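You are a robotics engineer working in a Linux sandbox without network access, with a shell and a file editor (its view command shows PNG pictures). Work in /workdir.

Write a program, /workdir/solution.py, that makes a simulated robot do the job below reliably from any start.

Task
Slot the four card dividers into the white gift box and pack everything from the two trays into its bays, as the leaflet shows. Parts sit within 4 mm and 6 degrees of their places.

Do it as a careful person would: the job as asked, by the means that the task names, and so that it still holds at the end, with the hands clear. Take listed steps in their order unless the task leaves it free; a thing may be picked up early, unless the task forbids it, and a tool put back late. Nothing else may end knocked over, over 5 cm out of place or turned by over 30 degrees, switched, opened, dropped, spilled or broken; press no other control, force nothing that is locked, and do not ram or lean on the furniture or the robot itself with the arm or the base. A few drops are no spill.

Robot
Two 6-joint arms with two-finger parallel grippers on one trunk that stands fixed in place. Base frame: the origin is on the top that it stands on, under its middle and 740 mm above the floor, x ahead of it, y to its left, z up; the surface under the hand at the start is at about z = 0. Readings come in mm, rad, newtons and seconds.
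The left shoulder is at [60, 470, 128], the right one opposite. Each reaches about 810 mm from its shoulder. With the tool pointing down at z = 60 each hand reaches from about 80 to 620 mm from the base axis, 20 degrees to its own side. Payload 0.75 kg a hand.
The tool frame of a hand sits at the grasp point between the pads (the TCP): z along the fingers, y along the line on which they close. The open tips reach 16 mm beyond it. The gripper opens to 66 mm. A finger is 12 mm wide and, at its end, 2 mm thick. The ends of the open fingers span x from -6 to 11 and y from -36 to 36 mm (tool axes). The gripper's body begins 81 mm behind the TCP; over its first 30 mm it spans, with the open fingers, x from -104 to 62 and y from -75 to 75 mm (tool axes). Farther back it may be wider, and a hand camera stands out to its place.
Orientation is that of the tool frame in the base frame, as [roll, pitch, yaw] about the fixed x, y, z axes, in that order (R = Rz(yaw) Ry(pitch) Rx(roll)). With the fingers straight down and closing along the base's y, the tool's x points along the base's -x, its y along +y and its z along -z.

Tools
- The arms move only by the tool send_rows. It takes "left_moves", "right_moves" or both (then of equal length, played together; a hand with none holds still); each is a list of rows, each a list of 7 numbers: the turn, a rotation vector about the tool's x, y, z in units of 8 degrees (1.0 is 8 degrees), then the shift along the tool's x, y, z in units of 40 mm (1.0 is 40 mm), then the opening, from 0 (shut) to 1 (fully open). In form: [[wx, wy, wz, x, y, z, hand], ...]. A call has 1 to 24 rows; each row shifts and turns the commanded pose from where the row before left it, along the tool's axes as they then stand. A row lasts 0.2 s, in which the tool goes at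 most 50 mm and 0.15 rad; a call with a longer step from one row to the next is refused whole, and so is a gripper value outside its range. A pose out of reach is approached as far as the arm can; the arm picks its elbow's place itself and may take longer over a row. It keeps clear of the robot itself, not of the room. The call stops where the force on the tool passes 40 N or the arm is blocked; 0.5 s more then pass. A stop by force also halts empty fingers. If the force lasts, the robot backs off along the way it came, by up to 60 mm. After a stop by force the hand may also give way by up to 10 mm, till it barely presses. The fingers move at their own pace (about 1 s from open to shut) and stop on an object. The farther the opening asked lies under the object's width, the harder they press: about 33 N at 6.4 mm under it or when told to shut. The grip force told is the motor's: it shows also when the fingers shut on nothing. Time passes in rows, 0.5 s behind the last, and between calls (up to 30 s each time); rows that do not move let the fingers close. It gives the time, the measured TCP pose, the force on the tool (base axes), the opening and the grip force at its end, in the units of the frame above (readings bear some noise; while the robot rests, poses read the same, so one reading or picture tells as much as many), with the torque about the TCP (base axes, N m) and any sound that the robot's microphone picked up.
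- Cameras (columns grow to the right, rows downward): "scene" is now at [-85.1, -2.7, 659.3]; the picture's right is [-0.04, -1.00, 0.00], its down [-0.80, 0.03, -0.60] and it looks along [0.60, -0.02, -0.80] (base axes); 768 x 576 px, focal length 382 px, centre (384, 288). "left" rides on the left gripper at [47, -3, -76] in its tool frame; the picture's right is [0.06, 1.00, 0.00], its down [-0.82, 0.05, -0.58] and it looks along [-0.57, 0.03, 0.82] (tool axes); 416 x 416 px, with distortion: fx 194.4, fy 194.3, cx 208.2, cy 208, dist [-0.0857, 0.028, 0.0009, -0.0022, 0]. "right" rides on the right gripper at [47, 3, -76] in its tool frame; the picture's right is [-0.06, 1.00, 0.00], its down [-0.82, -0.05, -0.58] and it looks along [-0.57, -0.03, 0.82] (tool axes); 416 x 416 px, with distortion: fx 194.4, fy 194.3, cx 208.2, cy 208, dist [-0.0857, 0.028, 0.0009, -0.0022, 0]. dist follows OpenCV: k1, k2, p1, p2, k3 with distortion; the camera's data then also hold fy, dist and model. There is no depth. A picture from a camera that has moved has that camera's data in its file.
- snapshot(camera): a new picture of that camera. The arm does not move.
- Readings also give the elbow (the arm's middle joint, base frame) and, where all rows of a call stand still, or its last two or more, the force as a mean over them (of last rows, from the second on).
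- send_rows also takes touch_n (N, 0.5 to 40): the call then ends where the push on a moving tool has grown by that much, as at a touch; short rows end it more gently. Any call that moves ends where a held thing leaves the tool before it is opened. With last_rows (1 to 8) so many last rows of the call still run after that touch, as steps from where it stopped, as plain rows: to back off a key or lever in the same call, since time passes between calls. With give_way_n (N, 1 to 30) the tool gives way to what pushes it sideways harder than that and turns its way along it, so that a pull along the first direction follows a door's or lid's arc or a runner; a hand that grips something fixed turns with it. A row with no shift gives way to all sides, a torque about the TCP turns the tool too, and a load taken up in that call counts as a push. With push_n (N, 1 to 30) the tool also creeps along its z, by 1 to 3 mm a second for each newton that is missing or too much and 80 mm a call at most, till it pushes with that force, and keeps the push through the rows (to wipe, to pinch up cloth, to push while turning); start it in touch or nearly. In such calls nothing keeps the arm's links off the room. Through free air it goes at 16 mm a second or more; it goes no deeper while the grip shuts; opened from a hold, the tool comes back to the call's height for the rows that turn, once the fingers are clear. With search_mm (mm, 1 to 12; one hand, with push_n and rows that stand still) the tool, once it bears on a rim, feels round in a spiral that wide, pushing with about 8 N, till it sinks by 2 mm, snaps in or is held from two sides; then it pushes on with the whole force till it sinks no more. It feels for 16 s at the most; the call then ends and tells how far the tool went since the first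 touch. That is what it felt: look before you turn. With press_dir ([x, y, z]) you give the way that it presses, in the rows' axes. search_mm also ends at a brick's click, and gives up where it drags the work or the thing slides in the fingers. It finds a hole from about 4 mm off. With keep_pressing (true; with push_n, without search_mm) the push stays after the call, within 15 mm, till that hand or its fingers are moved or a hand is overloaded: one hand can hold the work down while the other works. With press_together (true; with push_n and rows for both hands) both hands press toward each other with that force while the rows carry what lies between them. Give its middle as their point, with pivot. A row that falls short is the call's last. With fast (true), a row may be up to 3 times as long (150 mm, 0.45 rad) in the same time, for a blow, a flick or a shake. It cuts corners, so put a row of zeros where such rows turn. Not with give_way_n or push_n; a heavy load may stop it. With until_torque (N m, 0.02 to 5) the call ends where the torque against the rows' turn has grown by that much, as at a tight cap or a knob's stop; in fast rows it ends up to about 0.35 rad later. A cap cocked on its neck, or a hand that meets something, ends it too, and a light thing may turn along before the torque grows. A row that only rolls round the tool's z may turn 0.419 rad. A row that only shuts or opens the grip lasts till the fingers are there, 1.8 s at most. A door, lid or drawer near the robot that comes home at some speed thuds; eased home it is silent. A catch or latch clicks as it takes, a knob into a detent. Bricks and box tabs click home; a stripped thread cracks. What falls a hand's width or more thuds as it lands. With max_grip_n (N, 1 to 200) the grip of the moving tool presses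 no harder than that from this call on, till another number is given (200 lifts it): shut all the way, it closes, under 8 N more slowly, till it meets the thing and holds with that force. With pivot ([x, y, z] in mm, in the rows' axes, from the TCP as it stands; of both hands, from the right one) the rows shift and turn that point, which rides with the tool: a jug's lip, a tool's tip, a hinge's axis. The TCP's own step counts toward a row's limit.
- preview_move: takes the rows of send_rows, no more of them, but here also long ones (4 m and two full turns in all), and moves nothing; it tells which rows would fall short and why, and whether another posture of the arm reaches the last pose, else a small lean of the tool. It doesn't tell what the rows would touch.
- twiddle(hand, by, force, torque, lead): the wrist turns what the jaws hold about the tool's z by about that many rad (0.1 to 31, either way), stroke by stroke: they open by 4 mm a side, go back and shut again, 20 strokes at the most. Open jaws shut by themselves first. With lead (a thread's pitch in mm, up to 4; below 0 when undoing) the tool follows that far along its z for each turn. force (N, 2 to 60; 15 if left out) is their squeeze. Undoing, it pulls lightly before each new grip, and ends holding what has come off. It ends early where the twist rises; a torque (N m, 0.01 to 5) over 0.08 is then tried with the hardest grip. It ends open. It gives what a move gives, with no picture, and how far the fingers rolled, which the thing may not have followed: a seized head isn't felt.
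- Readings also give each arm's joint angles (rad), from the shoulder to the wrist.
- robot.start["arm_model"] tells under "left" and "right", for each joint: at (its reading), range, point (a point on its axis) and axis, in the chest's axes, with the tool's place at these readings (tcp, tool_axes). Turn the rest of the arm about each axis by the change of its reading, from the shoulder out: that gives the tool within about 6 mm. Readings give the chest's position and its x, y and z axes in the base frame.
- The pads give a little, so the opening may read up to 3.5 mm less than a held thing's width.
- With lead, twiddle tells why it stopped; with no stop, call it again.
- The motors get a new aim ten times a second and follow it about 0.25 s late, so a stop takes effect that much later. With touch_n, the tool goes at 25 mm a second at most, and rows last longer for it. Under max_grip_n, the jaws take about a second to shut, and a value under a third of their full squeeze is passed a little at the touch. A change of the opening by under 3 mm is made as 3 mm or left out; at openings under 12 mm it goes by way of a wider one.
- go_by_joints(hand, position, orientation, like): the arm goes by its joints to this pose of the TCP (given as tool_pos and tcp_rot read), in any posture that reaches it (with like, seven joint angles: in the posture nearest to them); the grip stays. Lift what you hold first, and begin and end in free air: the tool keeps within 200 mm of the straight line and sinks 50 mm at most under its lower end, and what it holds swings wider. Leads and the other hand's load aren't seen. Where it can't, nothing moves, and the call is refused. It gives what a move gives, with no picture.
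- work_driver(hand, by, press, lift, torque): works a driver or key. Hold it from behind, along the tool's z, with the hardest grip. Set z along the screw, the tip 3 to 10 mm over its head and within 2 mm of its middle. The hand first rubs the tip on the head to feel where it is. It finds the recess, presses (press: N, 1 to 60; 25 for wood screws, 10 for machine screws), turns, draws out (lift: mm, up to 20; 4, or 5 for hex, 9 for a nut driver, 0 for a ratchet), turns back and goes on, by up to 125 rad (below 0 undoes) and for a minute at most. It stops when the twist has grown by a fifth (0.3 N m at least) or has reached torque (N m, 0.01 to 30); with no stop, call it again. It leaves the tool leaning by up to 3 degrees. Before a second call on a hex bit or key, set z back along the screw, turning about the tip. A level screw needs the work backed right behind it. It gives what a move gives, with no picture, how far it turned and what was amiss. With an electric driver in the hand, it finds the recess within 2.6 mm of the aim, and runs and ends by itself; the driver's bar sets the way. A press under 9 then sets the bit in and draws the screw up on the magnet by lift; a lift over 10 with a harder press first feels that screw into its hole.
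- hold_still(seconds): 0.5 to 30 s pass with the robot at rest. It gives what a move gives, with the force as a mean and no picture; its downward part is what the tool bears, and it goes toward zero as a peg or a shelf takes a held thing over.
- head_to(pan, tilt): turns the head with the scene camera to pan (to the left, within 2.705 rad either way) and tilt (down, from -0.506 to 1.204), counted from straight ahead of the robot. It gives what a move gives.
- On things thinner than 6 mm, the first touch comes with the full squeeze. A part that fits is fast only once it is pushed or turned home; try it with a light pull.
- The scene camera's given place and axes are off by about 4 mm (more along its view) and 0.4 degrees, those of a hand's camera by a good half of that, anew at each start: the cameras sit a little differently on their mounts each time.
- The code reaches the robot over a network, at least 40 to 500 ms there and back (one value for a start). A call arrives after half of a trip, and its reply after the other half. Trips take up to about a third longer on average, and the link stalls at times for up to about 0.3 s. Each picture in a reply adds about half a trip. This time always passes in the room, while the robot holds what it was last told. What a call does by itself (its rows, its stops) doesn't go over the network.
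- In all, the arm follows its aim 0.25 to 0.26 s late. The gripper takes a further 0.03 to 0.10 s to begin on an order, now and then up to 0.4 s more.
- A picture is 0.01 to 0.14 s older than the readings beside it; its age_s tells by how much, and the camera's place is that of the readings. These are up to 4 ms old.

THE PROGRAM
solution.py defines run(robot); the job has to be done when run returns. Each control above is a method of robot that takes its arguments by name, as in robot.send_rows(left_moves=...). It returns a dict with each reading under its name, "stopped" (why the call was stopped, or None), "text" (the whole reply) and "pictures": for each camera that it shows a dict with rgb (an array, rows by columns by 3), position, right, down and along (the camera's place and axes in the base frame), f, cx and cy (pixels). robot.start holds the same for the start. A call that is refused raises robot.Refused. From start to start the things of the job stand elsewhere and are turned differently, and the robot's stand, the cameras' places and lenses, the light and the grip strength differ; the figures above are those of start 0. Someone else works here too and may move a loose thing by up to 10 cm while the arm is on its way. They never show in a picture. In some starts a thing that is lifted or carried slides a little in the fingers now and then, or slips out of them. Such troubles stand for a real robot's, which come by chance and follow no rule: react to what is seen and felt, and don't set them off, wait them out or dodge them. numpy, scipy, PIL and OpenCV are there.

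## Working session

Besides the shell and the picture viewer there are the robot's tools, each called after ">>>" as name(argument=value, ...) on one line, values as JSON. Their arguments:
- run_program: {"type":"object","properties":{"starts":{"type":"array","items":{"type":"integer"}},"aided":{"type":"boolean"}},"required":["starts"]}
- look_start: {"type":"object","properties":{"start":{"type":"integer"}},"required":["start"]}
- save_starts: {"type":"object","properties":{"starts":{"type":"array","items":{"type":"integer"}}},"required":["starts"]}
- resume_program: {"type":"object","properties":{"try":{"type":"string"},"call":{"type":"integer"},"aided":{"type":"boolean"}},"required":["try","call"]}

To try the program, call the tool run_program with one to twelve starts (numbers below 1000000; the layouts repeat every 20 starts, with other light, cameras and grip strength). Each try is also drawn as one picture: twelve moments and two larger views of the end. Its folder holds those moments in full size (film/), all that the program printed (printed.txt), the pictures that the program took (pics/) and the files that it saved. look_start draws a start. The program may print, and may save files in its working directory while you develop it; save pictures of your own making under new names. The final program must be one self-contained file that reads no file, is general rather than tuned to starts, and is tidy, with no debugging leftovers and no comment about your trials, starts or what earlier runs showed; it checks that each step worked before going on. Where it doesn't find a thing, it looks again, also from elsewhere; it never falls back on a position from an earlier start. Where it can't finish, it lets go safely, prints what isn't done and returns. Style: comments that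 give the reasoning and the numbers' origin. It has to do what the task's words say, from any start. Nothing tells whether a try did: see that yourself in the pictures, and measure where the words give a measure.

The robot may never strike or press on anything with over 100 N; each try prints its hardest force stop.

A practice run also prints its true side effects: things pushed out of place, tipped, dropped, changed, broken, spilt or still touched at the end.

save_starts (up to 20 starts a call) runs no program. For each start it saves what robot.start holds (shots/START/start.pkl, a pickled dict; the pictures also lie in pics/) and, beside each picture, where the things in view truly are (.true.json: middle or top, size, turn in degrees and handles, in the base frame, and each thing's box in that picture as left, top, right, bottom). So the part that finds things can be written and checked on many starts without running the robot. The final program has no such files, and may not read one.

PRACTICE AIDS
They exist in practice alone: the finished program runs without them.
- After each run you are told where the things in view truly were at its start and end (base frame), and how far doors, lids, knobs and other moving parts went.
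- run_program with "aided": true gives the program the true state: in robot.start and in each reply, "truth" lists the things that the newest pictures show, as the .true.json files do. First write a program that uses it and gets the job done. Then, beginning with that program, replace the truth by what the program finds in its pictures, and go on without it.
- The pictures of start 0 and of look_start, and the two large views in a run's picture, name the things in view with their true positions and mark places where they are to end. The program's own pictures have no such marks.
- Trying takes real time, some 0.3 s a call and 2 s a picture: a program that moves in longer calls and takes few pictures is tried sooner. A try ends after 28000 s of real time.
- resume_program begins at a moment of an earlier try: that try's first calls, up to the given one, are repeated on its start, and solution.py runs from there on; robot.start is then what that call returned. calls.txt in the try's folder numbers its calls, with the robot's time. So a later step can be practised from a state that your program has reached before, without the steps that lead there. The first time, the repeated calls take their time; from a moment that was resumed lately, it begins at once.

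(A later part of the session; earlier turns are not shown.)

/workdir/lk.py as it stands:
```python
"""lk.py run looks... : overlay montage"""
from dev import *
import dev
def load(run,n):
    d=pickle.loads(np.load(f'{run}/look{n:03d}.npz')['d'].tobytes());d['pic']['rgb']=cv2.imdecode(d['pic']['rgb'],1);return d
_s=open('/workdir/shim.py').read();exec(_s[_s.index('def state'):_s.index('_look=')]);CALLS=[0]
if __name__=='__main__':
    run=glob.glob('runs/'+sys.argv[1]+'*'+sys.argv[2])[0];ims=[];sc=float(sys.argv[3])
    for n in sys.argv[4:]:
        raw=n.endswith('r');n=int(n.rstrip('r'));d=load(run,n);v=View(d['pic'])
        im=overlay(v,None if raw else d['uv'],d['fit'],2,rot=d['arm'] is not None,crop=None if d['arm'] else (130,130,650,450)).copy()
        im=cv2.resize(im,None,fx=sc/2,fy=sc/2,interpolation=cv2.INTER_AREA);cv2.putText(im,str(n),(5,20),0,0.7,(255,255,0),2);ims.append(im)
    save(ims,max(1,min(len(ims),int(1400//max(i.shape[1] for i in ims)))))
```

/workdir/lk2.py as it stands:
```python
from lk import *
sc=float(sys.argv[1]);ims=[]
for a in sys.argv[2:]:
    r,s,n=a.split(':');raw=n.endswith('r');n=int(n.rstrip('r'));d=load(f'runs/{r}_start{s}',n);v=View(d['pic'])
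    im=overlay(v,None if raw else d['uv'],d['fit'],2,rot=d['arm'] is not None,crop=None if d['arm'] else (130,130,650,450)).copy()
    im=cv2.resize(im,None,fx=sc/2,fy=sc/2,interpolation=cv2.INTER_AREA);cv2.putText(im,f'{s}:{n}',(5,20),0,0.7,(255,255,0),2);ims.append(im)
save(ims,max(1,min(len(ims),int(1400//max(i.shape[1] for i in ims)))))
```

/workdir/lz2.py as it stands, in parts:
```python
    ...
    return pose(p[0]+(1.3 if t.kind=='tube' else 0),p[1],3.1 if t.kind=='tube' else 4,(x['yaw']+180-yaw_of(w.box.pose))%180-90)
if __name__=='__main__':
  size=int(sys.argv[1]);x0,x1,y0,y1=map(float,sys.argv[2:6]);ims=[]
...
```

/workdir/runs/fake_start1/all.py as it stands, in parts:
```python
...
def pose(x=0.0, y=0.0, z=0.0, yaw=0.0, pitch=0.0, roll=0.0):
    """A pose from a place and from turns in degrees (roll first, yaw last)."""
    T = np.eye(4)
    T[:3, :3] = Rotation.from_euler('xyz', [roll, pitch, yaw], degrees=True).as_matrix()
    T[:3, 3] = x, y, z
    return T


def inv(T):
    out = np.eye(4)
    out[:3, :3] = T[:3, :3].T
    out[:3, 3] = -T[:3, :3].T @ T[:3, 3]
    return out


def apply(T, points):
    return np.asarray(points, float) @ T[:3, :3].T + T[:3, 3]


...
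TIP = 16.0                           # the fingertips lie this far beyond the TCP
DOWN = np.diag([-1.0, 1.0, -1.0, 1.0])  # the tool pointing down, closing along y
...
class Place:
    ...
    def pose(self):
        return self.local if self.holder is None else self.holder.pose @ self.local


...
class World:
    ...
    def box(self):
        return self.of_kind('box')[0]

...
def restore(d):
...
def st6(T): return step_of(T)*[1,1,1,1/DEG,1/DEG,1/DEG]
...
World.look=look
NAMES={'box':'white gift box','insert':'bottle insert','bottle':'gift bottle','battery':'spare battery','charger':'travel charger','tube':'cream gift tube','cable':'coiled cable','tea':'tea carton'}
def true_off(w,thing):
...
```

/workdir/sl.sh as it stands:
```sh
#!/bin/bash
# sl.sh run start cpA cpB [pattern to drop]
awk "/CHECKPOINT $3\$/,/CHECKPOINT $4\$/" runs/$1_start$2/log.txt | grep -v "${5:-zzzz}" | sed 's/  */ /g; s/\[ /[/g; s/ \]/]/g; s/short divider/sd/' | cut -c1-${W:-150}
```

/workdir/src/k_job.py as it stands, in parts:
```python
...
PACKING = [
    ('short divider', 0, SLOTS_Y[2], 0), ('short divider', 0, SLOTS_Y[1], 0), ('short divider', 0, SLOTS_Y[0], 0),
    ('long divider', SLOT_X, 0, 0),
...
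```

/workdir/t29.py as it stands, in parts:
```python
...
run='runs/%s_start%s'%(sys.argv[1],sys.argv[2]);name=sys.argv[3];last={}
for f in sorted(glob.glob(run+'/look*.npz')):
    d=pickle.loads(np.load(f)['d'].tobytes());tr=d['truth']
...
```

```bash
cd /workdir; ls runs/021_start3 | grep -v "^look\|^cp"; ls runs/021_start3/film; ls runs/021_start3/pics | tail -4; for s in 3 4 5 6; do echo "--- $s"; grep "TROUBLE\|SEEK\|CHASED\|PLACED\|EASED\|STOPPED\|SOUND" runs/021_start$s/log.txt | sed 's/  */ /g; s/\[ /[/g; s/ \]/]/g; s/short divider/sd/' | cut -c1-110; done
```

```text
calls.txt
film
film.png
final.pkl
log.txt
pics
printed.txt
solution.py
00_0s.png
01_48s.png
02_117s.png
03_182s.png
04_365s.png
05_562s.png
06_788s.png
07_970s.png
08_1324s.png
09_1633s.png
10_2072s.png
11_2132s.png
992_right.json
992_right.png
995_right.json
995_right.png
--- 3
[102 164s] PLACED sd 0.78/323 [-0. 0.1 0.1 0.1 0.1 -0.1]
[162 255s] PLACED sd 0.76/343 [-0.1 -0. -0.2 -0.2 -0.1 0.]
[222 343s] PLACED sd 0.71/212 [0.1 0.1 -0.3 -0. -0.2 0.1]
[276 426s] PLACED sd 0.86/330 [-0.1 -0.2 -0.1 0.1 -0. 0.]
[342 516s] PLACED long divider 0.90/636 [0.4 0. 0. 0. 0.1 0.]
[381 584s] PLACED tube 0.65/98 [-1.8 -1.5 -0.1 -0. 0. 0.9]
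[406 627s] EASED tube 0.70/135 [-1.2 0.6 -0.4 0.1 0.1 0.7]
[448 689s] PLACED tube 0.62/99 [-0.6 0.8 0.1 -0. -0.2 0.1]
[472 732s] EASED tube 0.57/139 [0.6 -2.4 -0.4 -0.1 0.5 0.]
[512 799s] PLACED charger 0.88/34 [-1.6 0.3 -0.1 0. 0. -0.1]
[551 856s] PLACED charger 0.77/64 [-2.3 0. -0.2 -0. 0. -2.1]
[574 899s] EASED charger 0.68/60 [0.1 -0.2 -0.4 -0. -0. -1.5]
[604 946s] PLACED insert 0.89/182 [0.8 -0.4 0.3 0. -0.1 -0.2]
[663 1033s] PLACED insert 0.67/189 [-0.3 0.1 0.1 -0. -0.1 -0.1]
[711 1102s] PLACED dental kit 0.82/108 [0.6 -1.8 -0. 0. 0.1 0.5]
[734 1144s] EASED dental kit 0.82/123 [-0.2 0.2 -0. 0.1 -0.1 0.5]
[776 1208s] PLACED cotton buds 0.85/151 [-1.4 1.7 -0.1 -0. -0. 0.2]
[801 1252s] EASED cotton buds 0.69/166 [-1.9 1. -0.1 -0.3 0.1 0.2]
[826 1296s] EASED dental kit 0.79/91 [0.4 -0.4 0. -0.5 -0.4 0.7]
[849 1338s] EASED cotton buds 0.76/153 [-1.4 -0.3 -0.1 -0.5 0.1 -0.2]
[890 1401s] PLACED comb 0.80/173 [-1.1 -0.2 0.3 0.4 0.2 -0.5]
[921 1455s] PLACED cable 0.43/138 [0.6 -0.8 -0.1 -0. 0. 0.9]
[964 1520s] PLACED cable 0.35/147 [0.2 -0.6 -0.1 0. 0. 0.2]
[1008 1586s] PLACED tea 0.78/125 [0.3 1.7 -0.2 -0.2 0.1 -0.1]
[1049 1644s] PLACED towel 0.88/221 [-0.5 -1.1 0. 0. 0.2 -0.1]
[1071 1684s] EASED towel 0.81/218 [1.1 0.6 -0.3 0.1 0.3 -0.3]
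[1112 1741s] PLACED towel 0.91/229 [-0.7 -0.7 -0.1 -0.1 0.1 0.1]
[1140 1783s] PLACED battery 0.90/112 [0.2 0.3 -0.3 -0.1 -0. -0.1]
[1194 1856s] PLACED battery 0.55/160 [-0.3 3.4 -0.9 0.1 -0.1 -0.4]
[1194 1856s] TROUBLE no hand can take the battery to its place
[1225 1908s] PLACED battery 0.90/110 [1.5 -1. -0.2 -0. -0.1 -0.2]
[1266 1969s] PLACED battery 0.50/133 [-1.2 -0.6 -0.2 -0. 0.1 0.2]
[1321 2047s] PLACED bottle 0.43/157 [1.6 -0.3 0.1 0. -0. 0.]
[1373 2120s] PLACED bottle 0.43/157 [1.5 0.3 0. -0.1 0.2 -0.]
--- 4
[94 162s] PLACED sd 0.81/299 [-0.1 0.2 -0.4 0.1 -0.2 -0.1]
[151 249s] PLACED sd 0.73/254 [0.3 -0.2 0. -0. -0.2 -0.2]
[215 343s] PLACED sd 0.80/300 [0.4 -0.1 -0.3 0.2 -0.3 -0.]
[280 443s] PLACED sd 0.88/325 [0.3 -0.1 -0. 0.2 -0.1 0.]
[346 535s] PLACED long divider 0.95/579 [-0.3 0. 0. 0. 0.2 0.1]
[374 592s] PLACED tube 0.92/112 [-0.3 -0. 0. -0. 0.3 0.9]
[416 657s] PLACED tube 0.67/107 [-1.2 -0.3 -0.2 0.1 -0.1 1.5]
[441 704s] EASED tube 0.67/131 [-0.1 -0.6 -0.5 0.1 0.6 0.8]
[480 764s] PLACED tube 0.66/106 [-0.6 0.7 -0.3 -0. 0.2 -0.6]
[506 814s] EASED tube 0.59/140 [-0.2 -0.6 -0.6 0. 0.1 0.3]
[547 875s] PLACED charger 0.80/40 [-1.2 -0.9 -0.1 0. 0.1 -0.4]
[589 938s] PLACED charger 0.73/69 [-1.3 0.9 -0.1 -0.1 0. -1.7]
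[620 988s] PLACED insert 0.93/183 [0.1 -0.2 0.3 0. -0.2 -0.2]
[679 1074s] PLACED insert 0.78/210 [0.1 0.7 0.2 -0. -0.1 0.]
[727 1146s] PLACED dental kit 0.84/143 [-1.5 -3.8 0.2 -0.2 -0.3 1.]
[751 1189s] EASED dental kit 0.78/130 [-0.5 -0.4 -0.1 -0.2 0.1 1.3]
[793 1253s] PLACED cotton buds 0.88/163 [-1.5 2.8 0.1 -0.1 -0.2 0.4]
[818 1300s] EASED cotton buds 0.87/167 [-1.6 0.2 0.1 -0.2 0.1 0.3]
[843 1344s] EASED dental kit 0.80/130 [-0.9 -1.1 0.3 -0.6 -0.2 1.1]
[867 1388s] EASED cotton buds 0.76/138 [-0.6 -0.6 0.2 -0.2 -0. 0.1]
[893 1434s] EASED dental kit 0.84/130 [0.4 -0.3 0.4 -0.6 -0.2 0.3]
[935 1500s] PLACED comb 0.84/178 [0.7 0.7 0.4 0.4 0.3 -0.5]
[964 1546s] PLACED cable 0.44/132 [0.1 0. -0.1 -0.1 -0.1 -1.2]
[1007 1616s] PLACED cable 0.42/147 [0.2 -1.9 -0. 0. 0.1 1.9]
[1049 1684s] PLACED tea 0.83/126 [-0.3 1.7 -0.2 -0.1 -0. -0.1]
[1091 1745s] PLACED towel 0.92/234 [-0.9 -1.1 -0. 0. 0.1 -0.4]
[1111 1782s] EASED towel 0.87/225 [0.8 0.7 -0.1 0. 0.2 -0.3]
[1151 1842s] PLACED towel 0.92/228 [-1.9 0.3 -0. -0.1 0.3 0.9]
[1180 1886s] PLACED battery 0.89/112 [0.4 -0.2 -0.3 -0. -0.1 -0.1]
[1225 1954s] PLACED battery 0.47/163 [0.1 1.2 -0.5 0. 0.3 -3.3]
[1254 2002s] PLACED battery 0.90/112 [0.1 0.5 -0.2 -0. -0.1 0.2]
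[1294 2064s] PLACED battery 0.56/137 [0.7 -0.8 -0.1 0.1 -0.1 -1.4]
[1350 2145s] PLACED bottle 0.53/155 [1.4 -0.2 0. 0.1 -0. 0.]
[1406 2224s] PLACED bottle 0.53/157 [1.2 -0.2 0. 0. 0. 0.]
--- 5
[94 169s] PLACED sd 0.87/325 [0.1 -0.2 0.1 0.2 0.1 -0.1]
[153 267s] PLACED sd 0.72/227 [0.7 0. -0.1 -0. -0.2 -0.3]
[208 357s] PLACED sd 0.78/317 [-0.2 0.6 0. 0.1 -0. 0.1]
[266 454s] PLACED sd 0.86/331 [0.3 0.7 0.1 0.2 0. -0.]
[330 551s] PLACED long divider 0.91/506 [0.3 -0.1 -0.1 -0. -0. 0.1]
[358 609s] PLACED tube 0.93/114 [-0.3 -0.5 -0. -0. 0.3 0.2]
[361 621s] TROUBLE the tube is not where it was
[365 631s] SEEK tube 0.01 True [41.2 51.4 0.3 0. -0.3 0.7] [165.3 50.9 13.6]
[403 692s] PLACED tube 0.75/106 [-1.4 -0.6 -0.1 -0. -0.4 1.1]
[426 737s] EASED tube 0.67/135 [-0.8 -0.9 -0.4 0. -0.3 0.8]
[466 803s] PLACED tube 0.77/106 [-1.1 0. -0. -0. -0.2 -0.5]
[488 847s] EASED tube 0.72/134 [-1.5 0.1 -0.3 0. -0.3 0.1]
[527 908s] PLACED charger 0.91/33 [-1. 0.1 -0. 0. 0. -0.7]
[565 969s] PLACED charger 0.82/67 [-0.5 1.1 -0.2 -0.1 -0. -1.8]
[595 1019s] PLACED insert 0.90/177 [0.4 -0.4 0.3 0.1 -0.1 0.6]
[653 1112s] PLACED insert 0.80/246 [0.1 -0.1 0. 0. -0.1 0.3]
[695 1180s] PLACED dental kit 0.72/142 [-0.7 -1.1 -0.1 -0.1 -0. 0.2]
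[719 1226s] EASED dental kit 0.83/133 [-1.2 0.3 -0.1 -0.1 -0.1 0.4]
[762 1296s] PLACED cotton buds 0.83/163 [-0.8 2. -0.1 -0. -0.1 -0.2]
[789 1347s] EASED cotton buds 0.73/171 [-0.6 1.1 -0.2 -0.4 -0. -0.1]
[810 1389s] EASED cotton buds 0.81/172 [0.5 -0.3 -0.4 -0.6 0.2 -0.3]
[851 1458s] PLACED comb 0.78/181 [0. -0.3 0. 0.3 0.2 0.3]
[879 1511s] PLACED cable 0.41/135 [-0.7 -0.3 -0.1 -0. 0. -1.]
[922 1583s] PLACED cable 0.37/162 [-0.1 -1.8 0.1 0. 0.1 1.]
[965 1656s] PLACED tea 0.85/123 [-0. 1. -0.2 -0.2 0.1 0.4]
[1005 1720s] PLACED towel 0.90/243 [-0.4 -1.9 -0.1 -0.3 0.2 0.3]
[1026 1761s] EASED towel 0.93/229 [0.7 -0.7 -0.2 -0.4 0.4 -0.]
[1050 1804s] EASED towel 0.92/228 [-0.1 -0.3 -0.2 -0.4 0.5 -0.1]
[1090 1869s] PLACED towel 0.95/239 [-0.6 0. -0.1 -0. 0.2 0.3]
[1116 1914s] PLACED battery 0.86/112 [0.1 1.1 -0.4 -0.1 0.4 -0.1]
[1158 1982s] PLACED battery 0.54/166 [-2.4 4.3 -0.5 0.1 -0.7 -0.1]
[1176 2014s] CHASED battery from 0.32 by [0.1 -0.2 -0.3 -0.1 4.2 -0.1]
[1201 2050s] PLACED battery 0.54/170 [-3.5 0.8 -0.1 -0.3 -0.4 -0.5]
[1201 2050s] TROUBLE no hand can take the battery to its place
[1231 2105s] PLACED battery 0.89/111 [0.4 0.6 -0.3 -0.1 0. 0.2]
[1272 2172s] PLACED battery 0.59/142 [-2.9 1.2 0.1 -0.1 -0.3 0.2]
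[1272 2172s] TROUBLE no hand can take the battery to its place
[1330 2264s] PLACED bottle 0.48/169 [0.9 0. 0.1 -0. -0. -0.]
[1386 2353s] PLACED bottle 0.56/167 [1.5 -0.2 0.1 -0. 0.1 0.]
--- 6
[107 167s] PLACED sd 0.84/319 [-0.3 0.2 0.2 0.1 0.1 0.1]
[171 261s] PLACED sd 0.76/308 [-0.2 -0.7 0.2 -0.1 -0.2 -0.]
[231 346s] PLACED sd 0.83/296 [0.2 0.6 -0.3 0.1 -0.2 -0.1]
[300 447s] PLACED sd 0.87/240 [-0.1 -0. 0.1 0. 0. 0.]
[364 533s] PLACED long divider 0.92/410 [-0.2 -0. 0. -0. 0.1 0.]
[391 590s] PLACED tube 0.92/110 [-0.4 -0.9 -0.1 -0. 0.4 0.1]
[434 653s] PLACED tube 0.75/106 [-0.8 2.3 -0.1 -0.1 -0.4 -2.2]
[456 693s] EASED tube 0.83/111 [-1.8 1.8 -0.3 -0.2 -0.3 -3.6]
[477 730s] EASED tube 0.81/114 [-1. 3. -0.6 -0.1 -0. -3.]
[497 766s] CHASED box from 0.27 by [-0.1 -27.2 0. -0.1 -0. 0.]
[497 766s] EASED tube 0.83/111 [-0.7 0.6 -0.7 -0.1 0.3 0.8]
[540 832s] PLACED tube 0.82/104 [-1. -0.8 0. 0. -0.6 -1.6]
[564 874s] EASED tube 0.67/134 [-0.7 1.6 -0.3 0.1 -0.3 -1.3]
[608 935s] PLACED charger 0.84/41 [0.2 -0.7 -0. 0. 0. -1.9]
[649 994s] PLACED charger 0.79/68 [0.2 0.4 -0.2 -0. -0. 0.5]
[678 1038s] PLACED insert 0.93/185 [0.1 -0.2 0.2 0. -0.1 0.5]
[736 1121s] PLACED insert 0.90/238 [0.8 0.8 0.1 -0. -0. -0.1]
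[779 1185s] PLACED dental kit 0.90/111 [-0.9 -1.7 -0. -0.1 -0.1 0.1]
[802 1227s] EASED dental kit 0.69/131 [-1. 0.1 -0. -0.1 0. 0.2]
[815 1251s] STOPPED stopped in row 6 (right hand): the held thing left the tool; the commanded pose is now the
[815 1251s] TROUBLE the right arm was stopped: stopped in row 6 (right hand): the held thing left the tool; th
[821 1261s] SEEK cotton buds 0.88 True [0.1 0.5 -51.6 -0. 0.1 1.5] [412.9 -467.9 12.2]
[861 1319s] PLACED cotton buds 0.90/155 [-0.5 0.5 0. 0.1 -0.1 0.]
[889 1368s] EASED cotton buds 0.77/169 [-1.8 0.7 0.2 -0. 0.1 -0.2]
[912 1410s] EASED dental kit 0.82/128 [0. -1.4 0. -0.9 -0.2 0.2]
[938 1457s] EASED cotton buds 0.81/167 [-1. 0.6 0.2 -0. 0.1 0.1]
[979 1519s] PLACED comb 0.91/177 [0.2 0.2 -0. 0.2 0.2 -0.2]
[983 1533s] TROUBLE the cable is not where it was
[987 1541s] SEEK cable 0.09 True [68.7 -20.3 1.8 1.9 -2.1 -10.5] [343.8 233.6 13.]
[1016 1585s] PLACED cable 0.35/133 [-1. -0.1 -0.2 -0. 0. 1.4]
[1060 1652s] PLACED cable 0.48/137 [0.2 -2. -0.1 -0. 0.2 -0.2]
[1084 1696s] EASED cable 0.46/165 [0.6 -0.8 -0.2 0.1 0.5 1.]
[1126 1761s] PLACED tea 0.87/125 [-0.2 1.2 -0.2 -0. 0.1 -0.2]
[1167 1820s] PLACED towel 0.88/227 [1.3 -1.6 -0.1 0.1 0.2 -0.3]
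[1189 1860s] EASED towel 0.92/224 [0.8 -0. -0.5 -0. 0.4 -0.4]
[1214 1904s] EASED towel 0.94/224 [-0.3 -1.4 -0.5 -0.1 0.4 -0.4]
[1235 1942s] EASED towel 0.94/221 [-0.1 -0.7 -0.4 -0.2 0.4 -0.3]
[1280 2004s] PLACED towel 0.92/224 [-1.4 -0.1 -0.3 -0.1 0.1 0.3]
[1307 2042s] PLACED battery 0.89/112 [0.5 -1.9 -0.3 0. 0. -0.2]
[1355 2111s] PLACED battery 0.65/162 [-1.3 3.7 -0.6 -0.1 0.2 -0.2]
[1355 2111s] TROUBLE no hand can take the battery to its place
[1360 2124s] TROUBLE no hand can take the battery to its place
[1389 2166s] PLACED battery 0.89/111 [0.8 -1.7 -0.3 -0. 0. -0.8]
[1435 2233s] PLACED battery 0.61/135 [-0.5 0.1 -0.4 0. 0.3 -1.1]
[1492 2314s] PLACED bottle 0.59/164 [1.1 0.2 0.1 -0.1 0. -0.]
[1544 2385s] PLACED bottle 0.59/162 [1. -0.2 0.1 -0.1 0.1 -0.]
```

View /workdir/runs/021_start6/film.png

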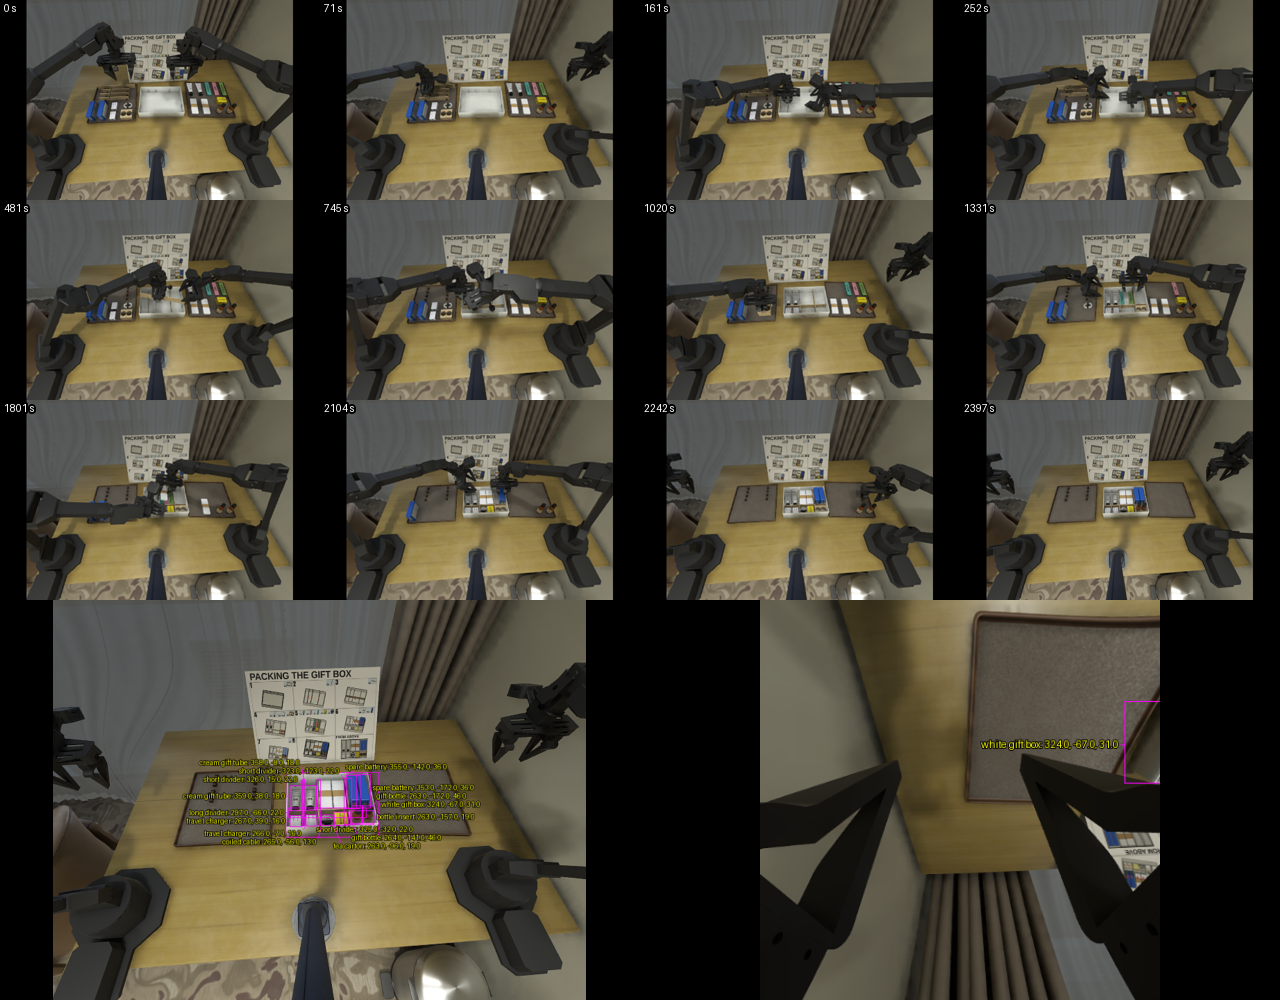

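```bash
cd /workdir && cat > ev.py <<'EOF'
"""ev.py run : true end offsets from the targets (aided runs: last look's truth)"""
import sys,glob,pickle,numpy as np,re
T={'short divider':[(0,81.3),(0,34.3),(0,-56.8)],'long divider':[(-27.5,0)],'bottle insert':[(-60.75,-92.65)],'gift bottle':[(-60.75,-108.75),(-60.75,-76.55)],'spare battery':[(33.25,-108.2),(33.25,-76.2)],'travel charger':[(-60.75,104.9),(-60.75,57.8)],'cream gift tube':[(33.25,104.9),(33.25,57.8)],'coiled cable':[(-60.75,10)],'tea carton':[(-60.75,-32.5)]}
S={'short divider':'sd','long divider':'ld','bottle insert':'ins','gift bottle':'bot','spare battery':'bat','travel charger':'chg','cream gift tube':'tube','coiled cable':'cab','tea carton':'tea'}
def rep(name,things,yaw=None):
    b=[t for t in things if t[0]=='white gift box'][0]
    if yaw is None: yaw=np.mean([t[2]+(0 if t[0]=='short divider' else 90) for t in things if 'divider' in t[0] or t is b]+[b[2]+90]*2)
    a=np.radians(yaw);R=np.array([[np.cos(a),np.sin(a)],[-np.sin(a),np.cos(a)]]);out=[];worst=0
    for n in T:
      for q in T[n]:
        c=[(R@(np.array(t[1][:2])-b[1][:2])-q,t) for t in things if t[0]==n]
        if not c: out.append(S[n]+' ?');continue
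        d,t=min(c,key=lambda x:np.linalg.norm(x[0]));dy=(t[2]+(0 if n=='short divider' else 90)-yaw+90)%180-90
        e=np.linalg.norm(d);worst=max(worst,e)
        if e>1.5 or abs(dy)>2.5 and S[n]!='bot': out.append('%s(%.1f,%.1f%s)%s'%(S[n],*d,' %d°'%round(dy) if abs(dy)>2.5 else '','!!' if e>4 else '!' if e>3 else ''))
    print(name,'worst %.1f'%worst,' '.join(out))
if __name__=='__main__':
  for run in sorted(glob.glob('runs/%s_start*'%sys.argv[1]),key=lambda s:int(s.split('start')[1])):
    f=sorted(glob.glob(run+'/look*.npz'))[-1];d=pickle.loads(np.load(f)['d'].tobytes());tr=d['truth']
    if not tr: continue
    tr=tr['things'] if isinstance(tr,dict) else tr
    L=[t for t in d['after']['things'] if t['kind']=='box'][0]['local']
    rep(run[5:],[(t['name'],np.array(t['centre']),t['yaw']) for t in tr],np.degrees(np.arctan2(L[1,0],L[0,0])))
EOF
python3 ev.py 021; python3 ev.py 018; awk '/^\[477 /,/^\[498 /' runs/021_start6/log.txt | sed 's/  */ /g' | cut -c1-150; ./sl.sh 021 6 16 17 "look\|route"
```

```text
021_start3 worst 3.6 ins(3.1,-0.1)! bot(2.6,-0.1) bot(3.5,0.9)! bat(-0.3,1.8) tube(-2.8,0.4) tube(-1.2,-2.6) cab(0.8,-2.5) tea(0.3,1.8)
021_start4 worst 3.4 bot(1.7,0.1) bat(-0.4,3.4)! chg(-1.1,-1.2) chg(-1.7,-0.3) tube(-1.4,-1.3) cab(0.9,-1.4) tea(-1.1,1.8)
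021_start5 worst 3.4 ins(2.2,1.0) bot(2.2,1.1) bot(3.3,0.9)! bat(-0.8,2.0) tube(-2.7,-1.1) tube(-2.9,0.0) cab(0.8,-1.7)
021_start6 worst 4.3 ins(1.7,1.4) bot(2.0,2.5)! bot(2.4,1.3) bat(-2.0,3.8)!! bat(-0.6,1.9) chg(1.5,-0.2 -3°) chg(1.5,0.9) tube(-0.5,1.9) cab(1.5,-0.3) tea(0.4,2.2)
018_start1 worst 4.5 ins(2.6,1.5) bot(0.9,1.5 -15°) bot(3.3,1.4)! bat(1.3,0.9) chg(1.6,0.0) tube(-2.4,-0.3) tube(-4.4,0.8)!! cab(1.5,-0.2) tea(-0.7,2.3)
018_start2 worst 4.2 ins(1.2,1.0) bot(1.3,0.9) tube(-2.7,-3.1)!! tube(-2.9,-3.0)!! cab(-0.2,-2.6)
[477 730s] look 152 left fit 0.83 innov 0.2 0.12 
[477 730s] look 153 right fit 0.78 innov 0.1 0.05 
[477 730s] follow tube 0.81/114 on 0.82 TRUE [ 32.6 108.1 17.8] yaw -3 tilt 2 est [ 33.1 108. 17. ]
[477 730s] EASED tube 0.81/114 [-1. 3. -0.6 -0.1 -0. -3. ]
[477 730s] == ease tube [-1. 3. -0.6 -0.1 -0. -3. ]
[482 740s] look 154 left fit 0.83 innov 0.4 0.07 
[482 740s] look 155 right fit 0.78 innov 0.1 0.05 
[482 740s] follow tube 0.79/121 on 0.81 TRUE [ 32.6 108. 17.7] yaw -3 tilt 2 est [ 33.1 108. 16.9]
[489 755s] force [ 0. 0. -3.] tip [324. 67.2 15. ]
[490 757s] force [ 0. 0. -3.] tip [324.2 64.2 12.6]
[491 759s] force [ 0.1 -0.7 -3. ] tip [324.8 60.1 12.6]
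[492 760s] force [ 0. 0. -3.] tip [324.9 59.6 12.4]
[492 760s] drag [ 0.8 -4.8 0. ] went [ 0.8 -7.1 -0. ]
[497 766s] look 156 left fit 0.61 innov 0.4 0.13 box:0.15 tube:0.11 short:0.16 short:0.11 short:0.04
[497 766s] look 157 right fit 0.55 innov 0.1 0.03 tray:0.15 tube:0.14 short:0.09 short:0.03
[497 766s] CHASED box from 0.27 by [ -0.1 -27.2 0. -0.1 -0. 0. ]
[497 766s] look 158 left fit 0.85 innov 0.2 0.06 
[497 766s] look 159 right fit 0.76 innov 0.1 0.03 
[497 766s] follow tube 0.83/111 on 0.82 TRUE [ 32.6 105.8 17.8] yaw 1 tilt 2 est [ 33.5 105.5 16.9]
[497 766s] EASED tube 0.83/111 [-0.7 0.6 -0.7 -0.1 0.3 0.8]
[497 766s] CHECKPOINT 5
[497 766s] route 1.1 s [32.5 57.8 4. ]
[498 773s] == take tube right [ 425.2 -312.9 17.1] grip [-24. 0. 23.5] [0. 0. 0.]
[1280 2004s] CHECKPOINT 16
[1281 2008s] == take battery left [284.5 303.6 36.3] grip [0. 0. 66.] [0. 0. 0.]
[1283 2012s] follow batte 0.93/113 on 0.80 TRUE [-49.8 365.9 35.9] yaw 1 tilt 0 est [-49.9 366.7 35.5]
[1287 2016s] follow batte 0.89/117 on 0.82 TRUE [-49.8 365.9 35.9] yaw 1 tilt 0 est [-49.8 366.4 35.3]
[1291 2022s] follow batte 0.87/120 on 0.83 TRUE [-49.7 365.9 35.9] yaw 1 tilt 0 est [-49.6 366.4 35.2]
[1292 2023s] gripped 27.6 22.5 [-0.9 0.4 0.9 0.1 1.2 -0.1]
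[1294 2026s] release [0. 0. 0. 0. 0. 0.] bottom 0.0 at [125. 0. 0.]
[1296 2031s] follow batte 0.83/120 on 1.00 TRUE [-197.2 53.6 56.3] yaw 1 tilt 1 est [-197.5 54. 54.4]
[1296 2031s] inspect z 21.8 off [4.8 -5.1 0.3 0.6 -0.3 -0.] miss 5.8 slid 0.9 inhand [1. -0.6 -1.2]
[1298 2033s] follow batte 0.83/119 on 1.00 TRUE [-197.3 56.7 45.3] yaw 1 tilt 1 est [-197.6 56.3 43.2]
[1298 2033s] inspect z 10.8 off [4.5 -2.8 0.1 0.2 0.1 0.3] miss 4.6 slid 0.1 inhand [1. -0.6 -1.2]
[1301 2036s] follow batte 0.83/119 on 1.00 TRUE [-200.2 57. 34.3] yaw 1 tilt 1 est [-200.2 57. 33.1]
[1301 2036s] inspect z 0.6 off [1.7 -2.8 0.1 -0.4 0. 0.] miss 2.8 slid 0.0 inhand [1. -0.6 -1.2]
[1303 2038s] opened TRUE [-200.2 57. 32.3] yaw 1 tilt 0 est [-200.3 56.9 31.8]
[1307 2042s] follow batte 0.89/112 on 1.00 TRUE [-200.3 56.5 31.9] yaw 1 tilt 0 est [-201.3 56.8 31.6]
[1307 2042s] PLACED battery 0.89/112 [0.5 -1.9 -0.3 0. 0. -0.2]
[1308 2047s] == take battery right [125.5 -1.9 31.7] grip [0. 0. 66.] [0. 0. 0.]
[1310 2052s] follow batte 0.92/111 on 1.00 TRUE [-200.3 56.6 31.8] yaw 1 tilt 0 est [-201.2 56.4 31.2]
[1314 2057s] follow batte 0.88/117 on 1.00 TRUE [-200.3 56.6 31.7] yaw 1 tilt 0 est [-200.8 56.4 30.9]
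[1318 2062s] follow batte 0.86/120 on 1.00 TRUE [-200.3 56.7 31.6] yaw 1 tilt 0 est [-200.8 56.7 30.8]
[1319 2064s] gripped 27.6 21.7 [-0.2 -0.3 1.2 0.6 0.9 0.]
[1321 2068s] release [0. 0. 1. -4. 0. 0.] bottom 4.3 at [33.2 -108.2 4.]
[1325 2076s] follow batte 0.73/194 on 0.85 TRUE [35. -104.2 132.] yaw 0 tilt 4 est [35.8 -105.4 130.4]
[1325 2076s] inspect z 97.0 off [2.5 -0.6 0.6 -1.7 0.4 -0.1] miss 2.9 slid 1.9 inhand [-0. -1.4 -0.3]
[1330 2082s] follow batte 0.76/192 on 0.87 TRUE [32.1 -104.3 104.] yaw 0 tilt 3 est [32.4 -106.4 103.1]
[1330 2082s] inspect z 69.7 off [-0.9 -1.4 0.5 -1.5 0.3 0.1] miss 1.5 slid 1.5 inhand [0.1 -1.5 -0.3]
[1336 2089s] follow batte 0.74/188 on 0.86 TRUE [32.1 -104.3 77.] yaw 0 tilt 1 est [32.6 -105.9 76.1]
[1336 2089s] inspect z 43.1 off [-0.7 -0.4 0.2 -0.6 0.1 0.] miss 0.7 slid 0.6 inhand [-0.1 -1.5 -0.2]
[1343 2099s] follow batte 0.58/162 on 0.86 TRUE [32.1 -104.4 37.9] yaw 0 tilt 1 est [32.8 -107.2 36.1]
[1343 2099s] inspect z 3.2 off [-0.5 -1.5 0.1 -0.4 0.1 -0.] miss 1.5 slid 0.5 inhand [-0.2 -1.4 -0.3]
[1348 2104s] follow batte 0.57/161 on 0.86 TRUE [31.1 -104.4 38.9] yaw 0 tilt 1 est [32.3 -106.6 36.8]
[1348 2104s] inspect z 4.1 off [-0.8 -0.7 -0.1 0.1 -0.1 -0.1] miss 1.0 slid 0.3 inhand [-0.2 -1.3 -0.4]
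[1350 2106s] opened TRUE [31.1 -104.4 35.9] yaw 0 tilt 0 est [32.6 -106.3 36.7]
[1355 2111s] follow batte 0.65/162 on 0.86 TRUE [31.1 -104.4 35.9] yaw 0 tilt 0 est [32.1 -104.5 35.4]
[1355 2111s] PLACED battery 0.65/162 [-1.3 3.7 -0.6 -0.1 0.2 -0.2]
[1355 2111s] TROUBLE no hand can take the battery to its place
[1360 2124s] TROUBLE no hand can take the battery to its place
[1363 2128s] CHECKPOINT 17
```

```bash
cd /workdir && sed -n 486,499p runs/021_start6/calls.txt | cut -c1-420; ls runs/021_start6/pics | grep "^49"; rm -f v/a.png; python3 lk2.py 1.6 021:6:154r 021:6:155r 021:6:156r 021:6:157r
```

```text
486 750.8 s send_rows
487 752.2 s send_rows
488 753.6 s send_rows
489 754.8 s send_rows
490 757.0 s send_rows
491 758.8 s send_rows
492 759.9 s send_rows
493 761.9 s send_rows
494 763.9 s send_rows
495 765.7 s send_rows
496 765.7 s snapshot
497 765.8 s snapshot
498 772.9 s send_rows
499 776.7 s send_rows
```

View /workdir/v/a.png

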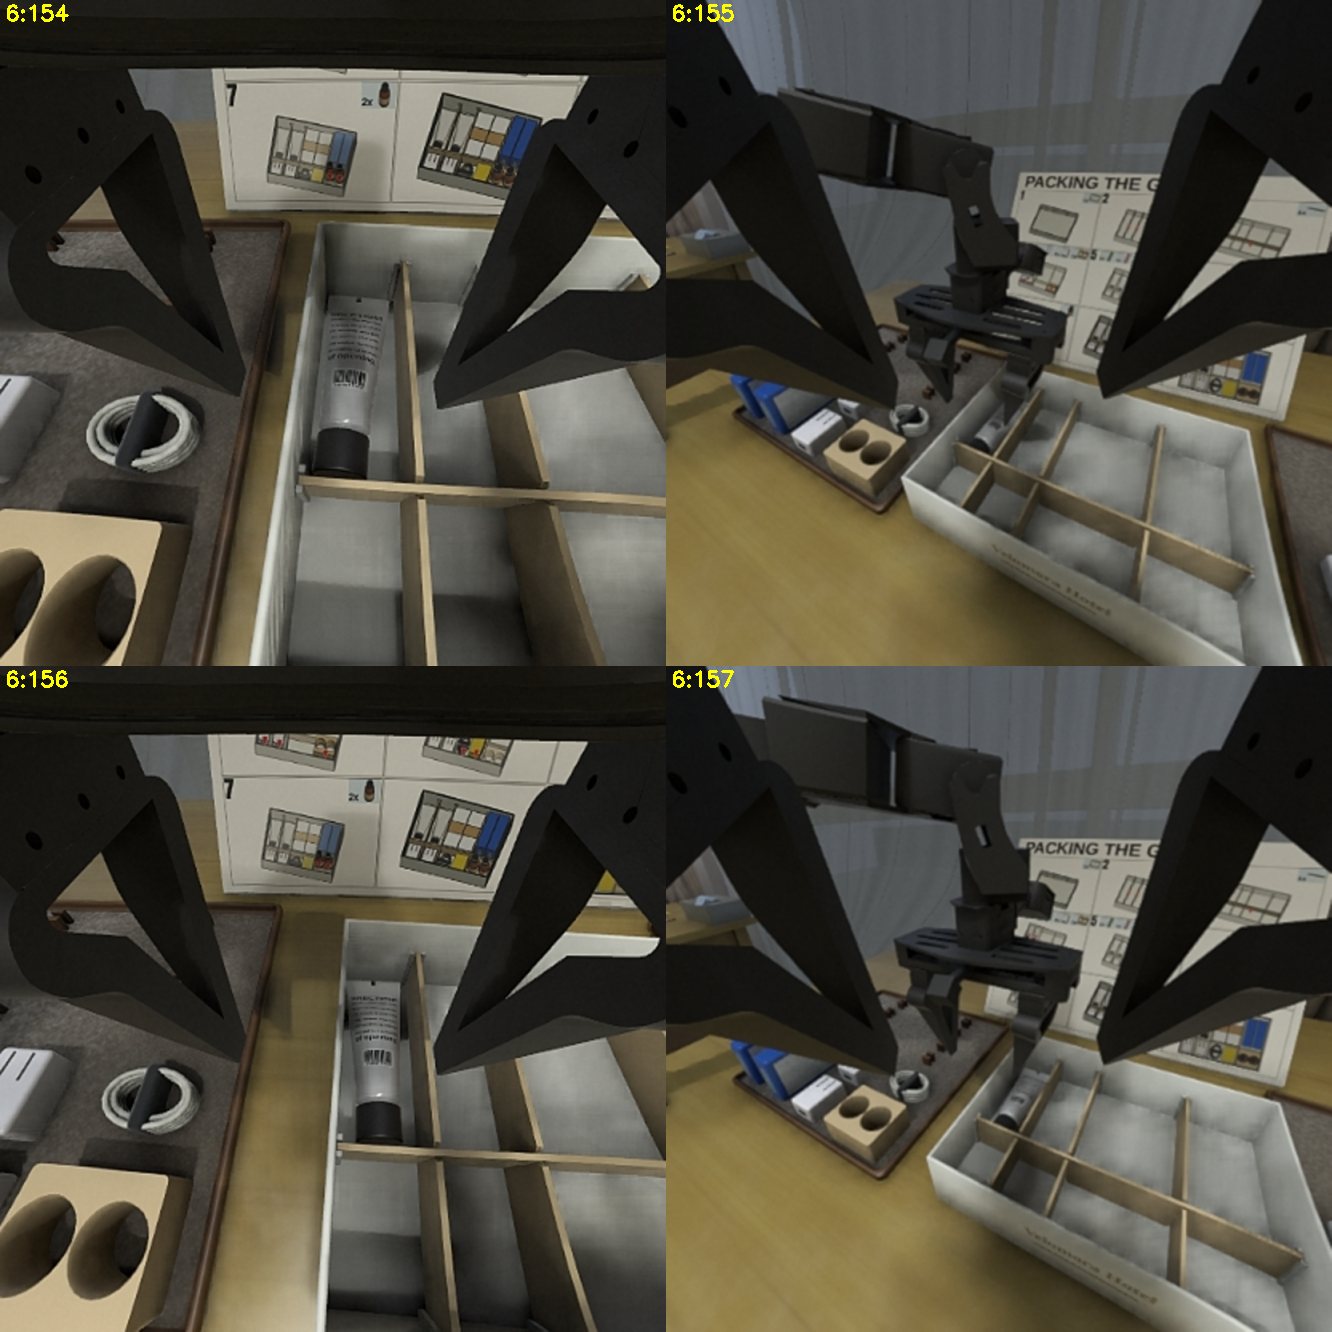

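```bash
cd /workdir && for s in 6 3 4 5; do echo "-- $s"; awk '/== ease tube/,/EASED/' runs/021_start$s/log.txt | grep -v "look" | sed 's/  */ /g; s/\[ /[/g; s/ \]/]/g' | cut -c1-120 | awk '/force/{sub(/.*tip /,"");printf "%s",$0;next} /follow/{sub(/.*TRUE/," T");printf "%s",$0;next} /drag/{sub(/.*drag/," drag");printf "%s",$0;next} /EASED/{print "";next} {printf "%s",$1}'; done
```

```text
-- 6
[434 T [29.8 105.9 17.8] yaw -4 tilt 2 est [31.2 106.5 17.4][324.3 60.4 34.3][324.2 58.4 34.7][325. 53.3 34.2][324.9 53. 34.2] drag [2.8 -3.5 0.] went [0.7 -7. -0.] T [31.6 107. 17.8] yaw -4 tilt 2 est [32.3 106.8 17.3]
[456 T [31.6 107. 17.8] yaw -4 tilt 2 est [32.4 106.9 17.1][326.7 61.5 34.7][326.7 57.1 34.4][326.4 56.8 34.3] drag [1.6 -4. 0.] went [0.1 -4.4 -0.] T [32.6 108.1 17.8] yaw -3 tilt 2 est [33.1 108. 17.]
[477 T [32.6 108. 17.7] yaw -3 tilt 2 est [33.1 108. 16.9][324. 67.2 15.][324.2 64.2 12.6][324.8 60.1 12.6][324.9 59.6 12.4] drag [0.8 -4.8 0.] went [0.8 -7.1 -0.][497 T [32.6 105.8 17.8] yaw 1 tilt 2 est [33.5 105.5 16.9]
[540 T [29.6 56.7 17.6] yaw -1 tilt 2 est [30.9 56.9 17.6][361. -15.1 22.][362.7 -14.3 21.8][364.9 -12.9 21.7][365.3 -12.5 21.8] drag [3.3 0.9 -0.] went [3.9 2.3 -0.] T [32.6 58.8 17.8] yaw -1 tilt 2 est [33.4 59.4 17.4]
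-- 3
[381 T [29.4 102.9 18.4] yaw 0 tilt 2 est [31.1 102.9 17.3][378.2 27. 21.1][378.4 27.2 21.][380.2 27.6 21.][380.9 28.5 21.][381.4 29. 21.][380.9 28.9 21.] drag [3.2 1.7 0.] went [3.2 2. -0.] T [31.1 106.1 18.4] yaw 0 tilt 2 est [33. 105.5 17.2]
[448 T [31.1 58.9 18.4] yaw 0 tilt 2 est [31.8 58.7 17.5][374. -18.3 21.2][374.2 -18.4 21.2][374.2 -18.6 21.3][376. -18.8 21.][378.1 -21.4 21.8][376.9 -22.7 21.8] drag [2.2 -1.2 0.] went [4. -3. 0.] T [33.4 55.2 18.4] yaw 0 tilt 2 est [34.9 55.4 17.2]
-- 4
[416 T [29.7 104.4 18.1] yaw 1 tilt 2 est [31. 104.7 17.4][403. 63.9 21.9][402.9 63.8 21.8][403.1 63.7 21.8][405. 63.8 22.][407. 63.6 21.6][407.1 63.6 21.6] drag [3.1 -0.1 0.] went [4. -0.3 -0.] T [32.8 103.6 18.] yaw 1 tilt 2 est [34.1 104.2 17.1]
[480 T [30.9 59.3 17.9] yaw 0 tilt 2 est [31.6 59.1 17.3][399.4 18.1 23.][399.6 18.1 23.3][401. 16.4 22.9][402.9 15.8 23.3][403. 15.7 23.2] drag [2.4 -1.5 0.] went [3.5 -2.3 0.] T [33.1 56.5 17.9] yaw 0 tilt 2 est [34. 57.2 17.]
-- 5
[403 T [29.7 104.5 17.8] yaw 1 tilt 2 est [31.2 104.2 17.4][362.5 64.4 21.6][362.7 64.3 21.8][364.4 64. 21.7][365.9 64.1 21.9][366.2 64.2 21.9] drag [2.9 0.7 0.] went [3.4 -0.3 0.] T [29.7 103.5 17.8] yaw 1 tilt 2 est [33.2 104. 17.2]
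[466 T [30. 57.5 18.2] yaw 0 tilt 2 est [31.9 57.8 17.4][363.8 18.3 21.1][364.8 18.1 21.2][365.9 18.2 21.8][365.9 18.2 21.8] drag [2.3 0.1 0.] went [2.1 -0.1 0.] T [30. 58.5 18.2] yaw 0 tilt 2 est [32.6 57.9 17.4]
```

```bash
cd /workdir && cat > t40.py <<'EOF'
from lk import *
for n in map(int,sys.argv[3:]):
    d=load('runs/%s_start%s'%(sys.argv[1],sys.argv[2]),n);w=restore(d['after']);B=inv(w.box.pose)
    print(n,d['after']['calls'],d['arm'],'box',st6(w.box.pose)[[0,1,5]],[(apply(B@a.pose,(0,0,TIP)),Rotation.from_matrix((B@a.pose@DOWN)[:3,:3]).as_euler('xyz',degrees=True),round(a.width),a.opening) for a in w.arms])
EOF
python3 t40.py 021 6 144 146 148 150 152 154 156 | sed 's/array//g; s/  */ /g'; sed -n 478,486p runs/021_start6/calls.txt;  sed -n 435,450p runs/021_start6/calls.txt
```

```text
144 434 left box [323.24 -44.58 -1.83] [(([ 7.31, 102.95, 100.54]), ([ 8.58, 0.08, -0.59]), 66, 66.0), (([-96.85, 27.5 , 147.11]), ([ 0.3 , -44.68, 31.41]), 66, 66.0)]
146 439 left box [323.36 -44.48 -1.8 ] [(([ -1.83, 110.31, 82.71]), ([ 0.05, -0.19, -0.25]), 66, 66.0), (([-115.04, 18.79, 219.83]), ([ -0.28, -25.02, 31.95]), 66, 66.0)]
148 456 left box [323.71 -44.61 -1.81] [(([-1.38, 96.52, 99.16]), ([-1.96, -0.59, -0.59]), 66, 66.0), (([-115.64, 19.36, 219.58]), ([ -0.34, -24.98, 32.11]), 66, 66.0)]
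150 461 left box [323.66 -44.6 -1.83] [(([ 0.1 , 112.04, 76.84]), ([0.43, 0.23, 0.27]), 66, 66.0), (([-118.34, 19.46, 221.93]), ([ 0.05, -24.73, 31.7 ]), 66, 66.0)]
152 477 left box [324. -44.41 -1.83] [(([ 1.28, 101.45, 98.74]), ([-1.37, -0.28, 0.93]), 66, 66.0), (([-119.07, 19.68, 221.66]), ([ 0.02, -24.67, 31.91]), 66, 66.0)]
154 482 left box [323.89 -44.43 -1.81] [(([ 0.7 , 113.3 , 73.26]), ([0.5 , 0.28, 0.23]), 66, 66.0), (([-120.32, 19.27, 223. ]), ([ -0.08, -25.1 , 31.93]), 66, 66.0)]
156 497 left box [325.05 -43.28 -1.46] [(([ -3.73, 101.59, 99.45]), ([-0.33, 1.05, 0.11]), 66, 66.0), (([-121.32, 19.03, 222.99]), ([ -0.12, -25.06, 31.62]), 66, 66.0)]
478 734.4 s send_rows
479 736.2 s send_rows
480 740.5 s send_rows
481 740.5 s snapshot
482 740.6 s snapshot
483 745.5 s send_rows
484 747.3 s send_rows
485 749.0 s send_rows
486 750.8 s send_rows
435 658.1 s send_rows
436 660.1 s send_rows
437 664.5 s send_rows
438 664.5 s snapshot
439 664.6 s snapshot
440 669.0 s send_rows
441 670.8 s send_rows
442 672.5 s send_rows
443 674.3 s send_rows
444 676.1 s send_rows
445 677.9 s send_rows
446 679.7 s send_rows
447 681.4 s send_rows
448 682.6 s send_rows
449 684.4 s send_rows
450 686.2 s send_rows
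```

```bash
cd /workdir && cat > t41.py <<'EOF'
from lk import *
for n in map(int,sys.argv[4:]):
    d=load('runs/%s_start%s'%(sys.argv[1],sys.argv[2]),n);w=restore(d['after']);B=inv(w.box.pose);a=w.arms[int(sys.argv[3])]
    print(n,d['after']['calls'],apply(B@a.pose,(0,0,TIP)),'sag',a.sag*1000,'stick',a.stick[1]*1000,'head',a.heading,'lag',(a.aim-a.q)*1000,'q',a.q)
EOF
python3 t41.py 021 6 0 140 144 146 148 150 152 154 156| sed 's/array//g; s/  */ /g'; cat runs/021_start6/pics/$(ls runs/021_start6/pics | grep json | head -1) | head -c 600
```

```text
140 423 [ 7.53 103.16 53.15] sag [ 0.6 -23.05 -5.72 -4.84 -0.04 -5.63] stick 19.83885440573816 head [ 0.82 1. -0.94 -1. -1. 0.74] lag [ 1.06 -4.32 -10.05 -5.66 -5.76 -7.21] q [ 1.05 0.69 1.11 -0.17 1.49 1.04]
144 434 [ 7.31 102.95 100.54] sag [ -0.55 -23.11 -4.73 -5.24 0.05 -6.55] stick 20.525649781089157 head [-0.22 -1. -1. 0.66 1. -1. ] lag [ -1.75 -40.26 -15.25 -3.2 6.45 -7.19] q [ 1.05 0.65 1.02 -0.16 1.61 1.01]
146 439 [ -1.83 110.31 82.71] sag [ -1.34 -21.63 -8.21 -4.07 1.62 -6.12] stick 22.005350886847754 head [-1. 1. 1. 0.89 -1. -0.88] lag [-5.2 4.9 -6.42 -0.07 1.38 -8.3 ] q [ 1.02 0.51 1.31 -0.08 1.33 0.99]
148 456 [-1.38 96.52 99.16] sag [ -2.64 -20.56 -0.13 -4.73 -0.21 -6.5 ] stick 23.84634892444199 head [ 0.95 -1. -1. 0.81 1. 0.71] lag [ -1.22 -43.11 -5.54 -2.49 4.46 -6.77] q [ 1.03 0.52 1.24 -0.07 1.36 0.99]
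150 461 [ 0.1 112.04 76.84] sag [ -1.39 -20.79 -4.93 -3.34 3.12 -6.93] stick 23.617883007465036 head [-1. 1. 1. -1. -1. 0.39] lag [-1.89 2.44 -8.68 -3.74 5.32 -6.34] q [ 1.01 0.53 1.31 -0.08 1.33 0.99]
152 477 [ 1.28 101.45 98.74] sag [ -1.94 -18.79 -1.65 -4.1 -0.44 -4.73] stick 25.400634955340728 head [ 0.86 -1. -1. 0.12 1. 0.4 ] lag [ 1.51 -43.14 -5.82 -3.02 1.18 -1.88] q [ 1.02 0.52 1.24 -0.07 1.37 1.01]
154 482 [ 0.7 113.3 73.26] sag [ -1.12 -19.57 -6.45 -2.75 4.36 -5.71] stick 24.61588295501541 head [-1. 1. 1. -1. -1. -1.] lag [ -2.21 2.41 -16.21 -3.21 12.76 -10.04] q [ 1.01 0.53 1.32 -0.08 1.32 0.99]
156 497 [ -3.73 101.59 99.45] sag [ -1.89 -24.94 -3.74 -0.74 0.28 -3.94] stick 19.705918143897463 head [ 0.69 -1. -1. 0.23 1. 0.69] lag [ -1.45 -42.9 -8.69 -3.13 2.2 -8.82] q [ 1.02 0.53 1.22 -0.06 1.41 1. ]
{"position": [281.3, 126.3, 330.0], "right": [-0.0605, 0.9981, 0.0109], "down": [0.8189, 0.0434, 0.5724], "along": [0.5708, 0.0435, -0.8199], "f": 194.4, "cx": 208.2, "cy": 208.0, "fy": 194.3, "dist": [-0.0857, 0.028, 0.0009, -0.0022, 0], "model": "radial", "age_s": 0.021}
```

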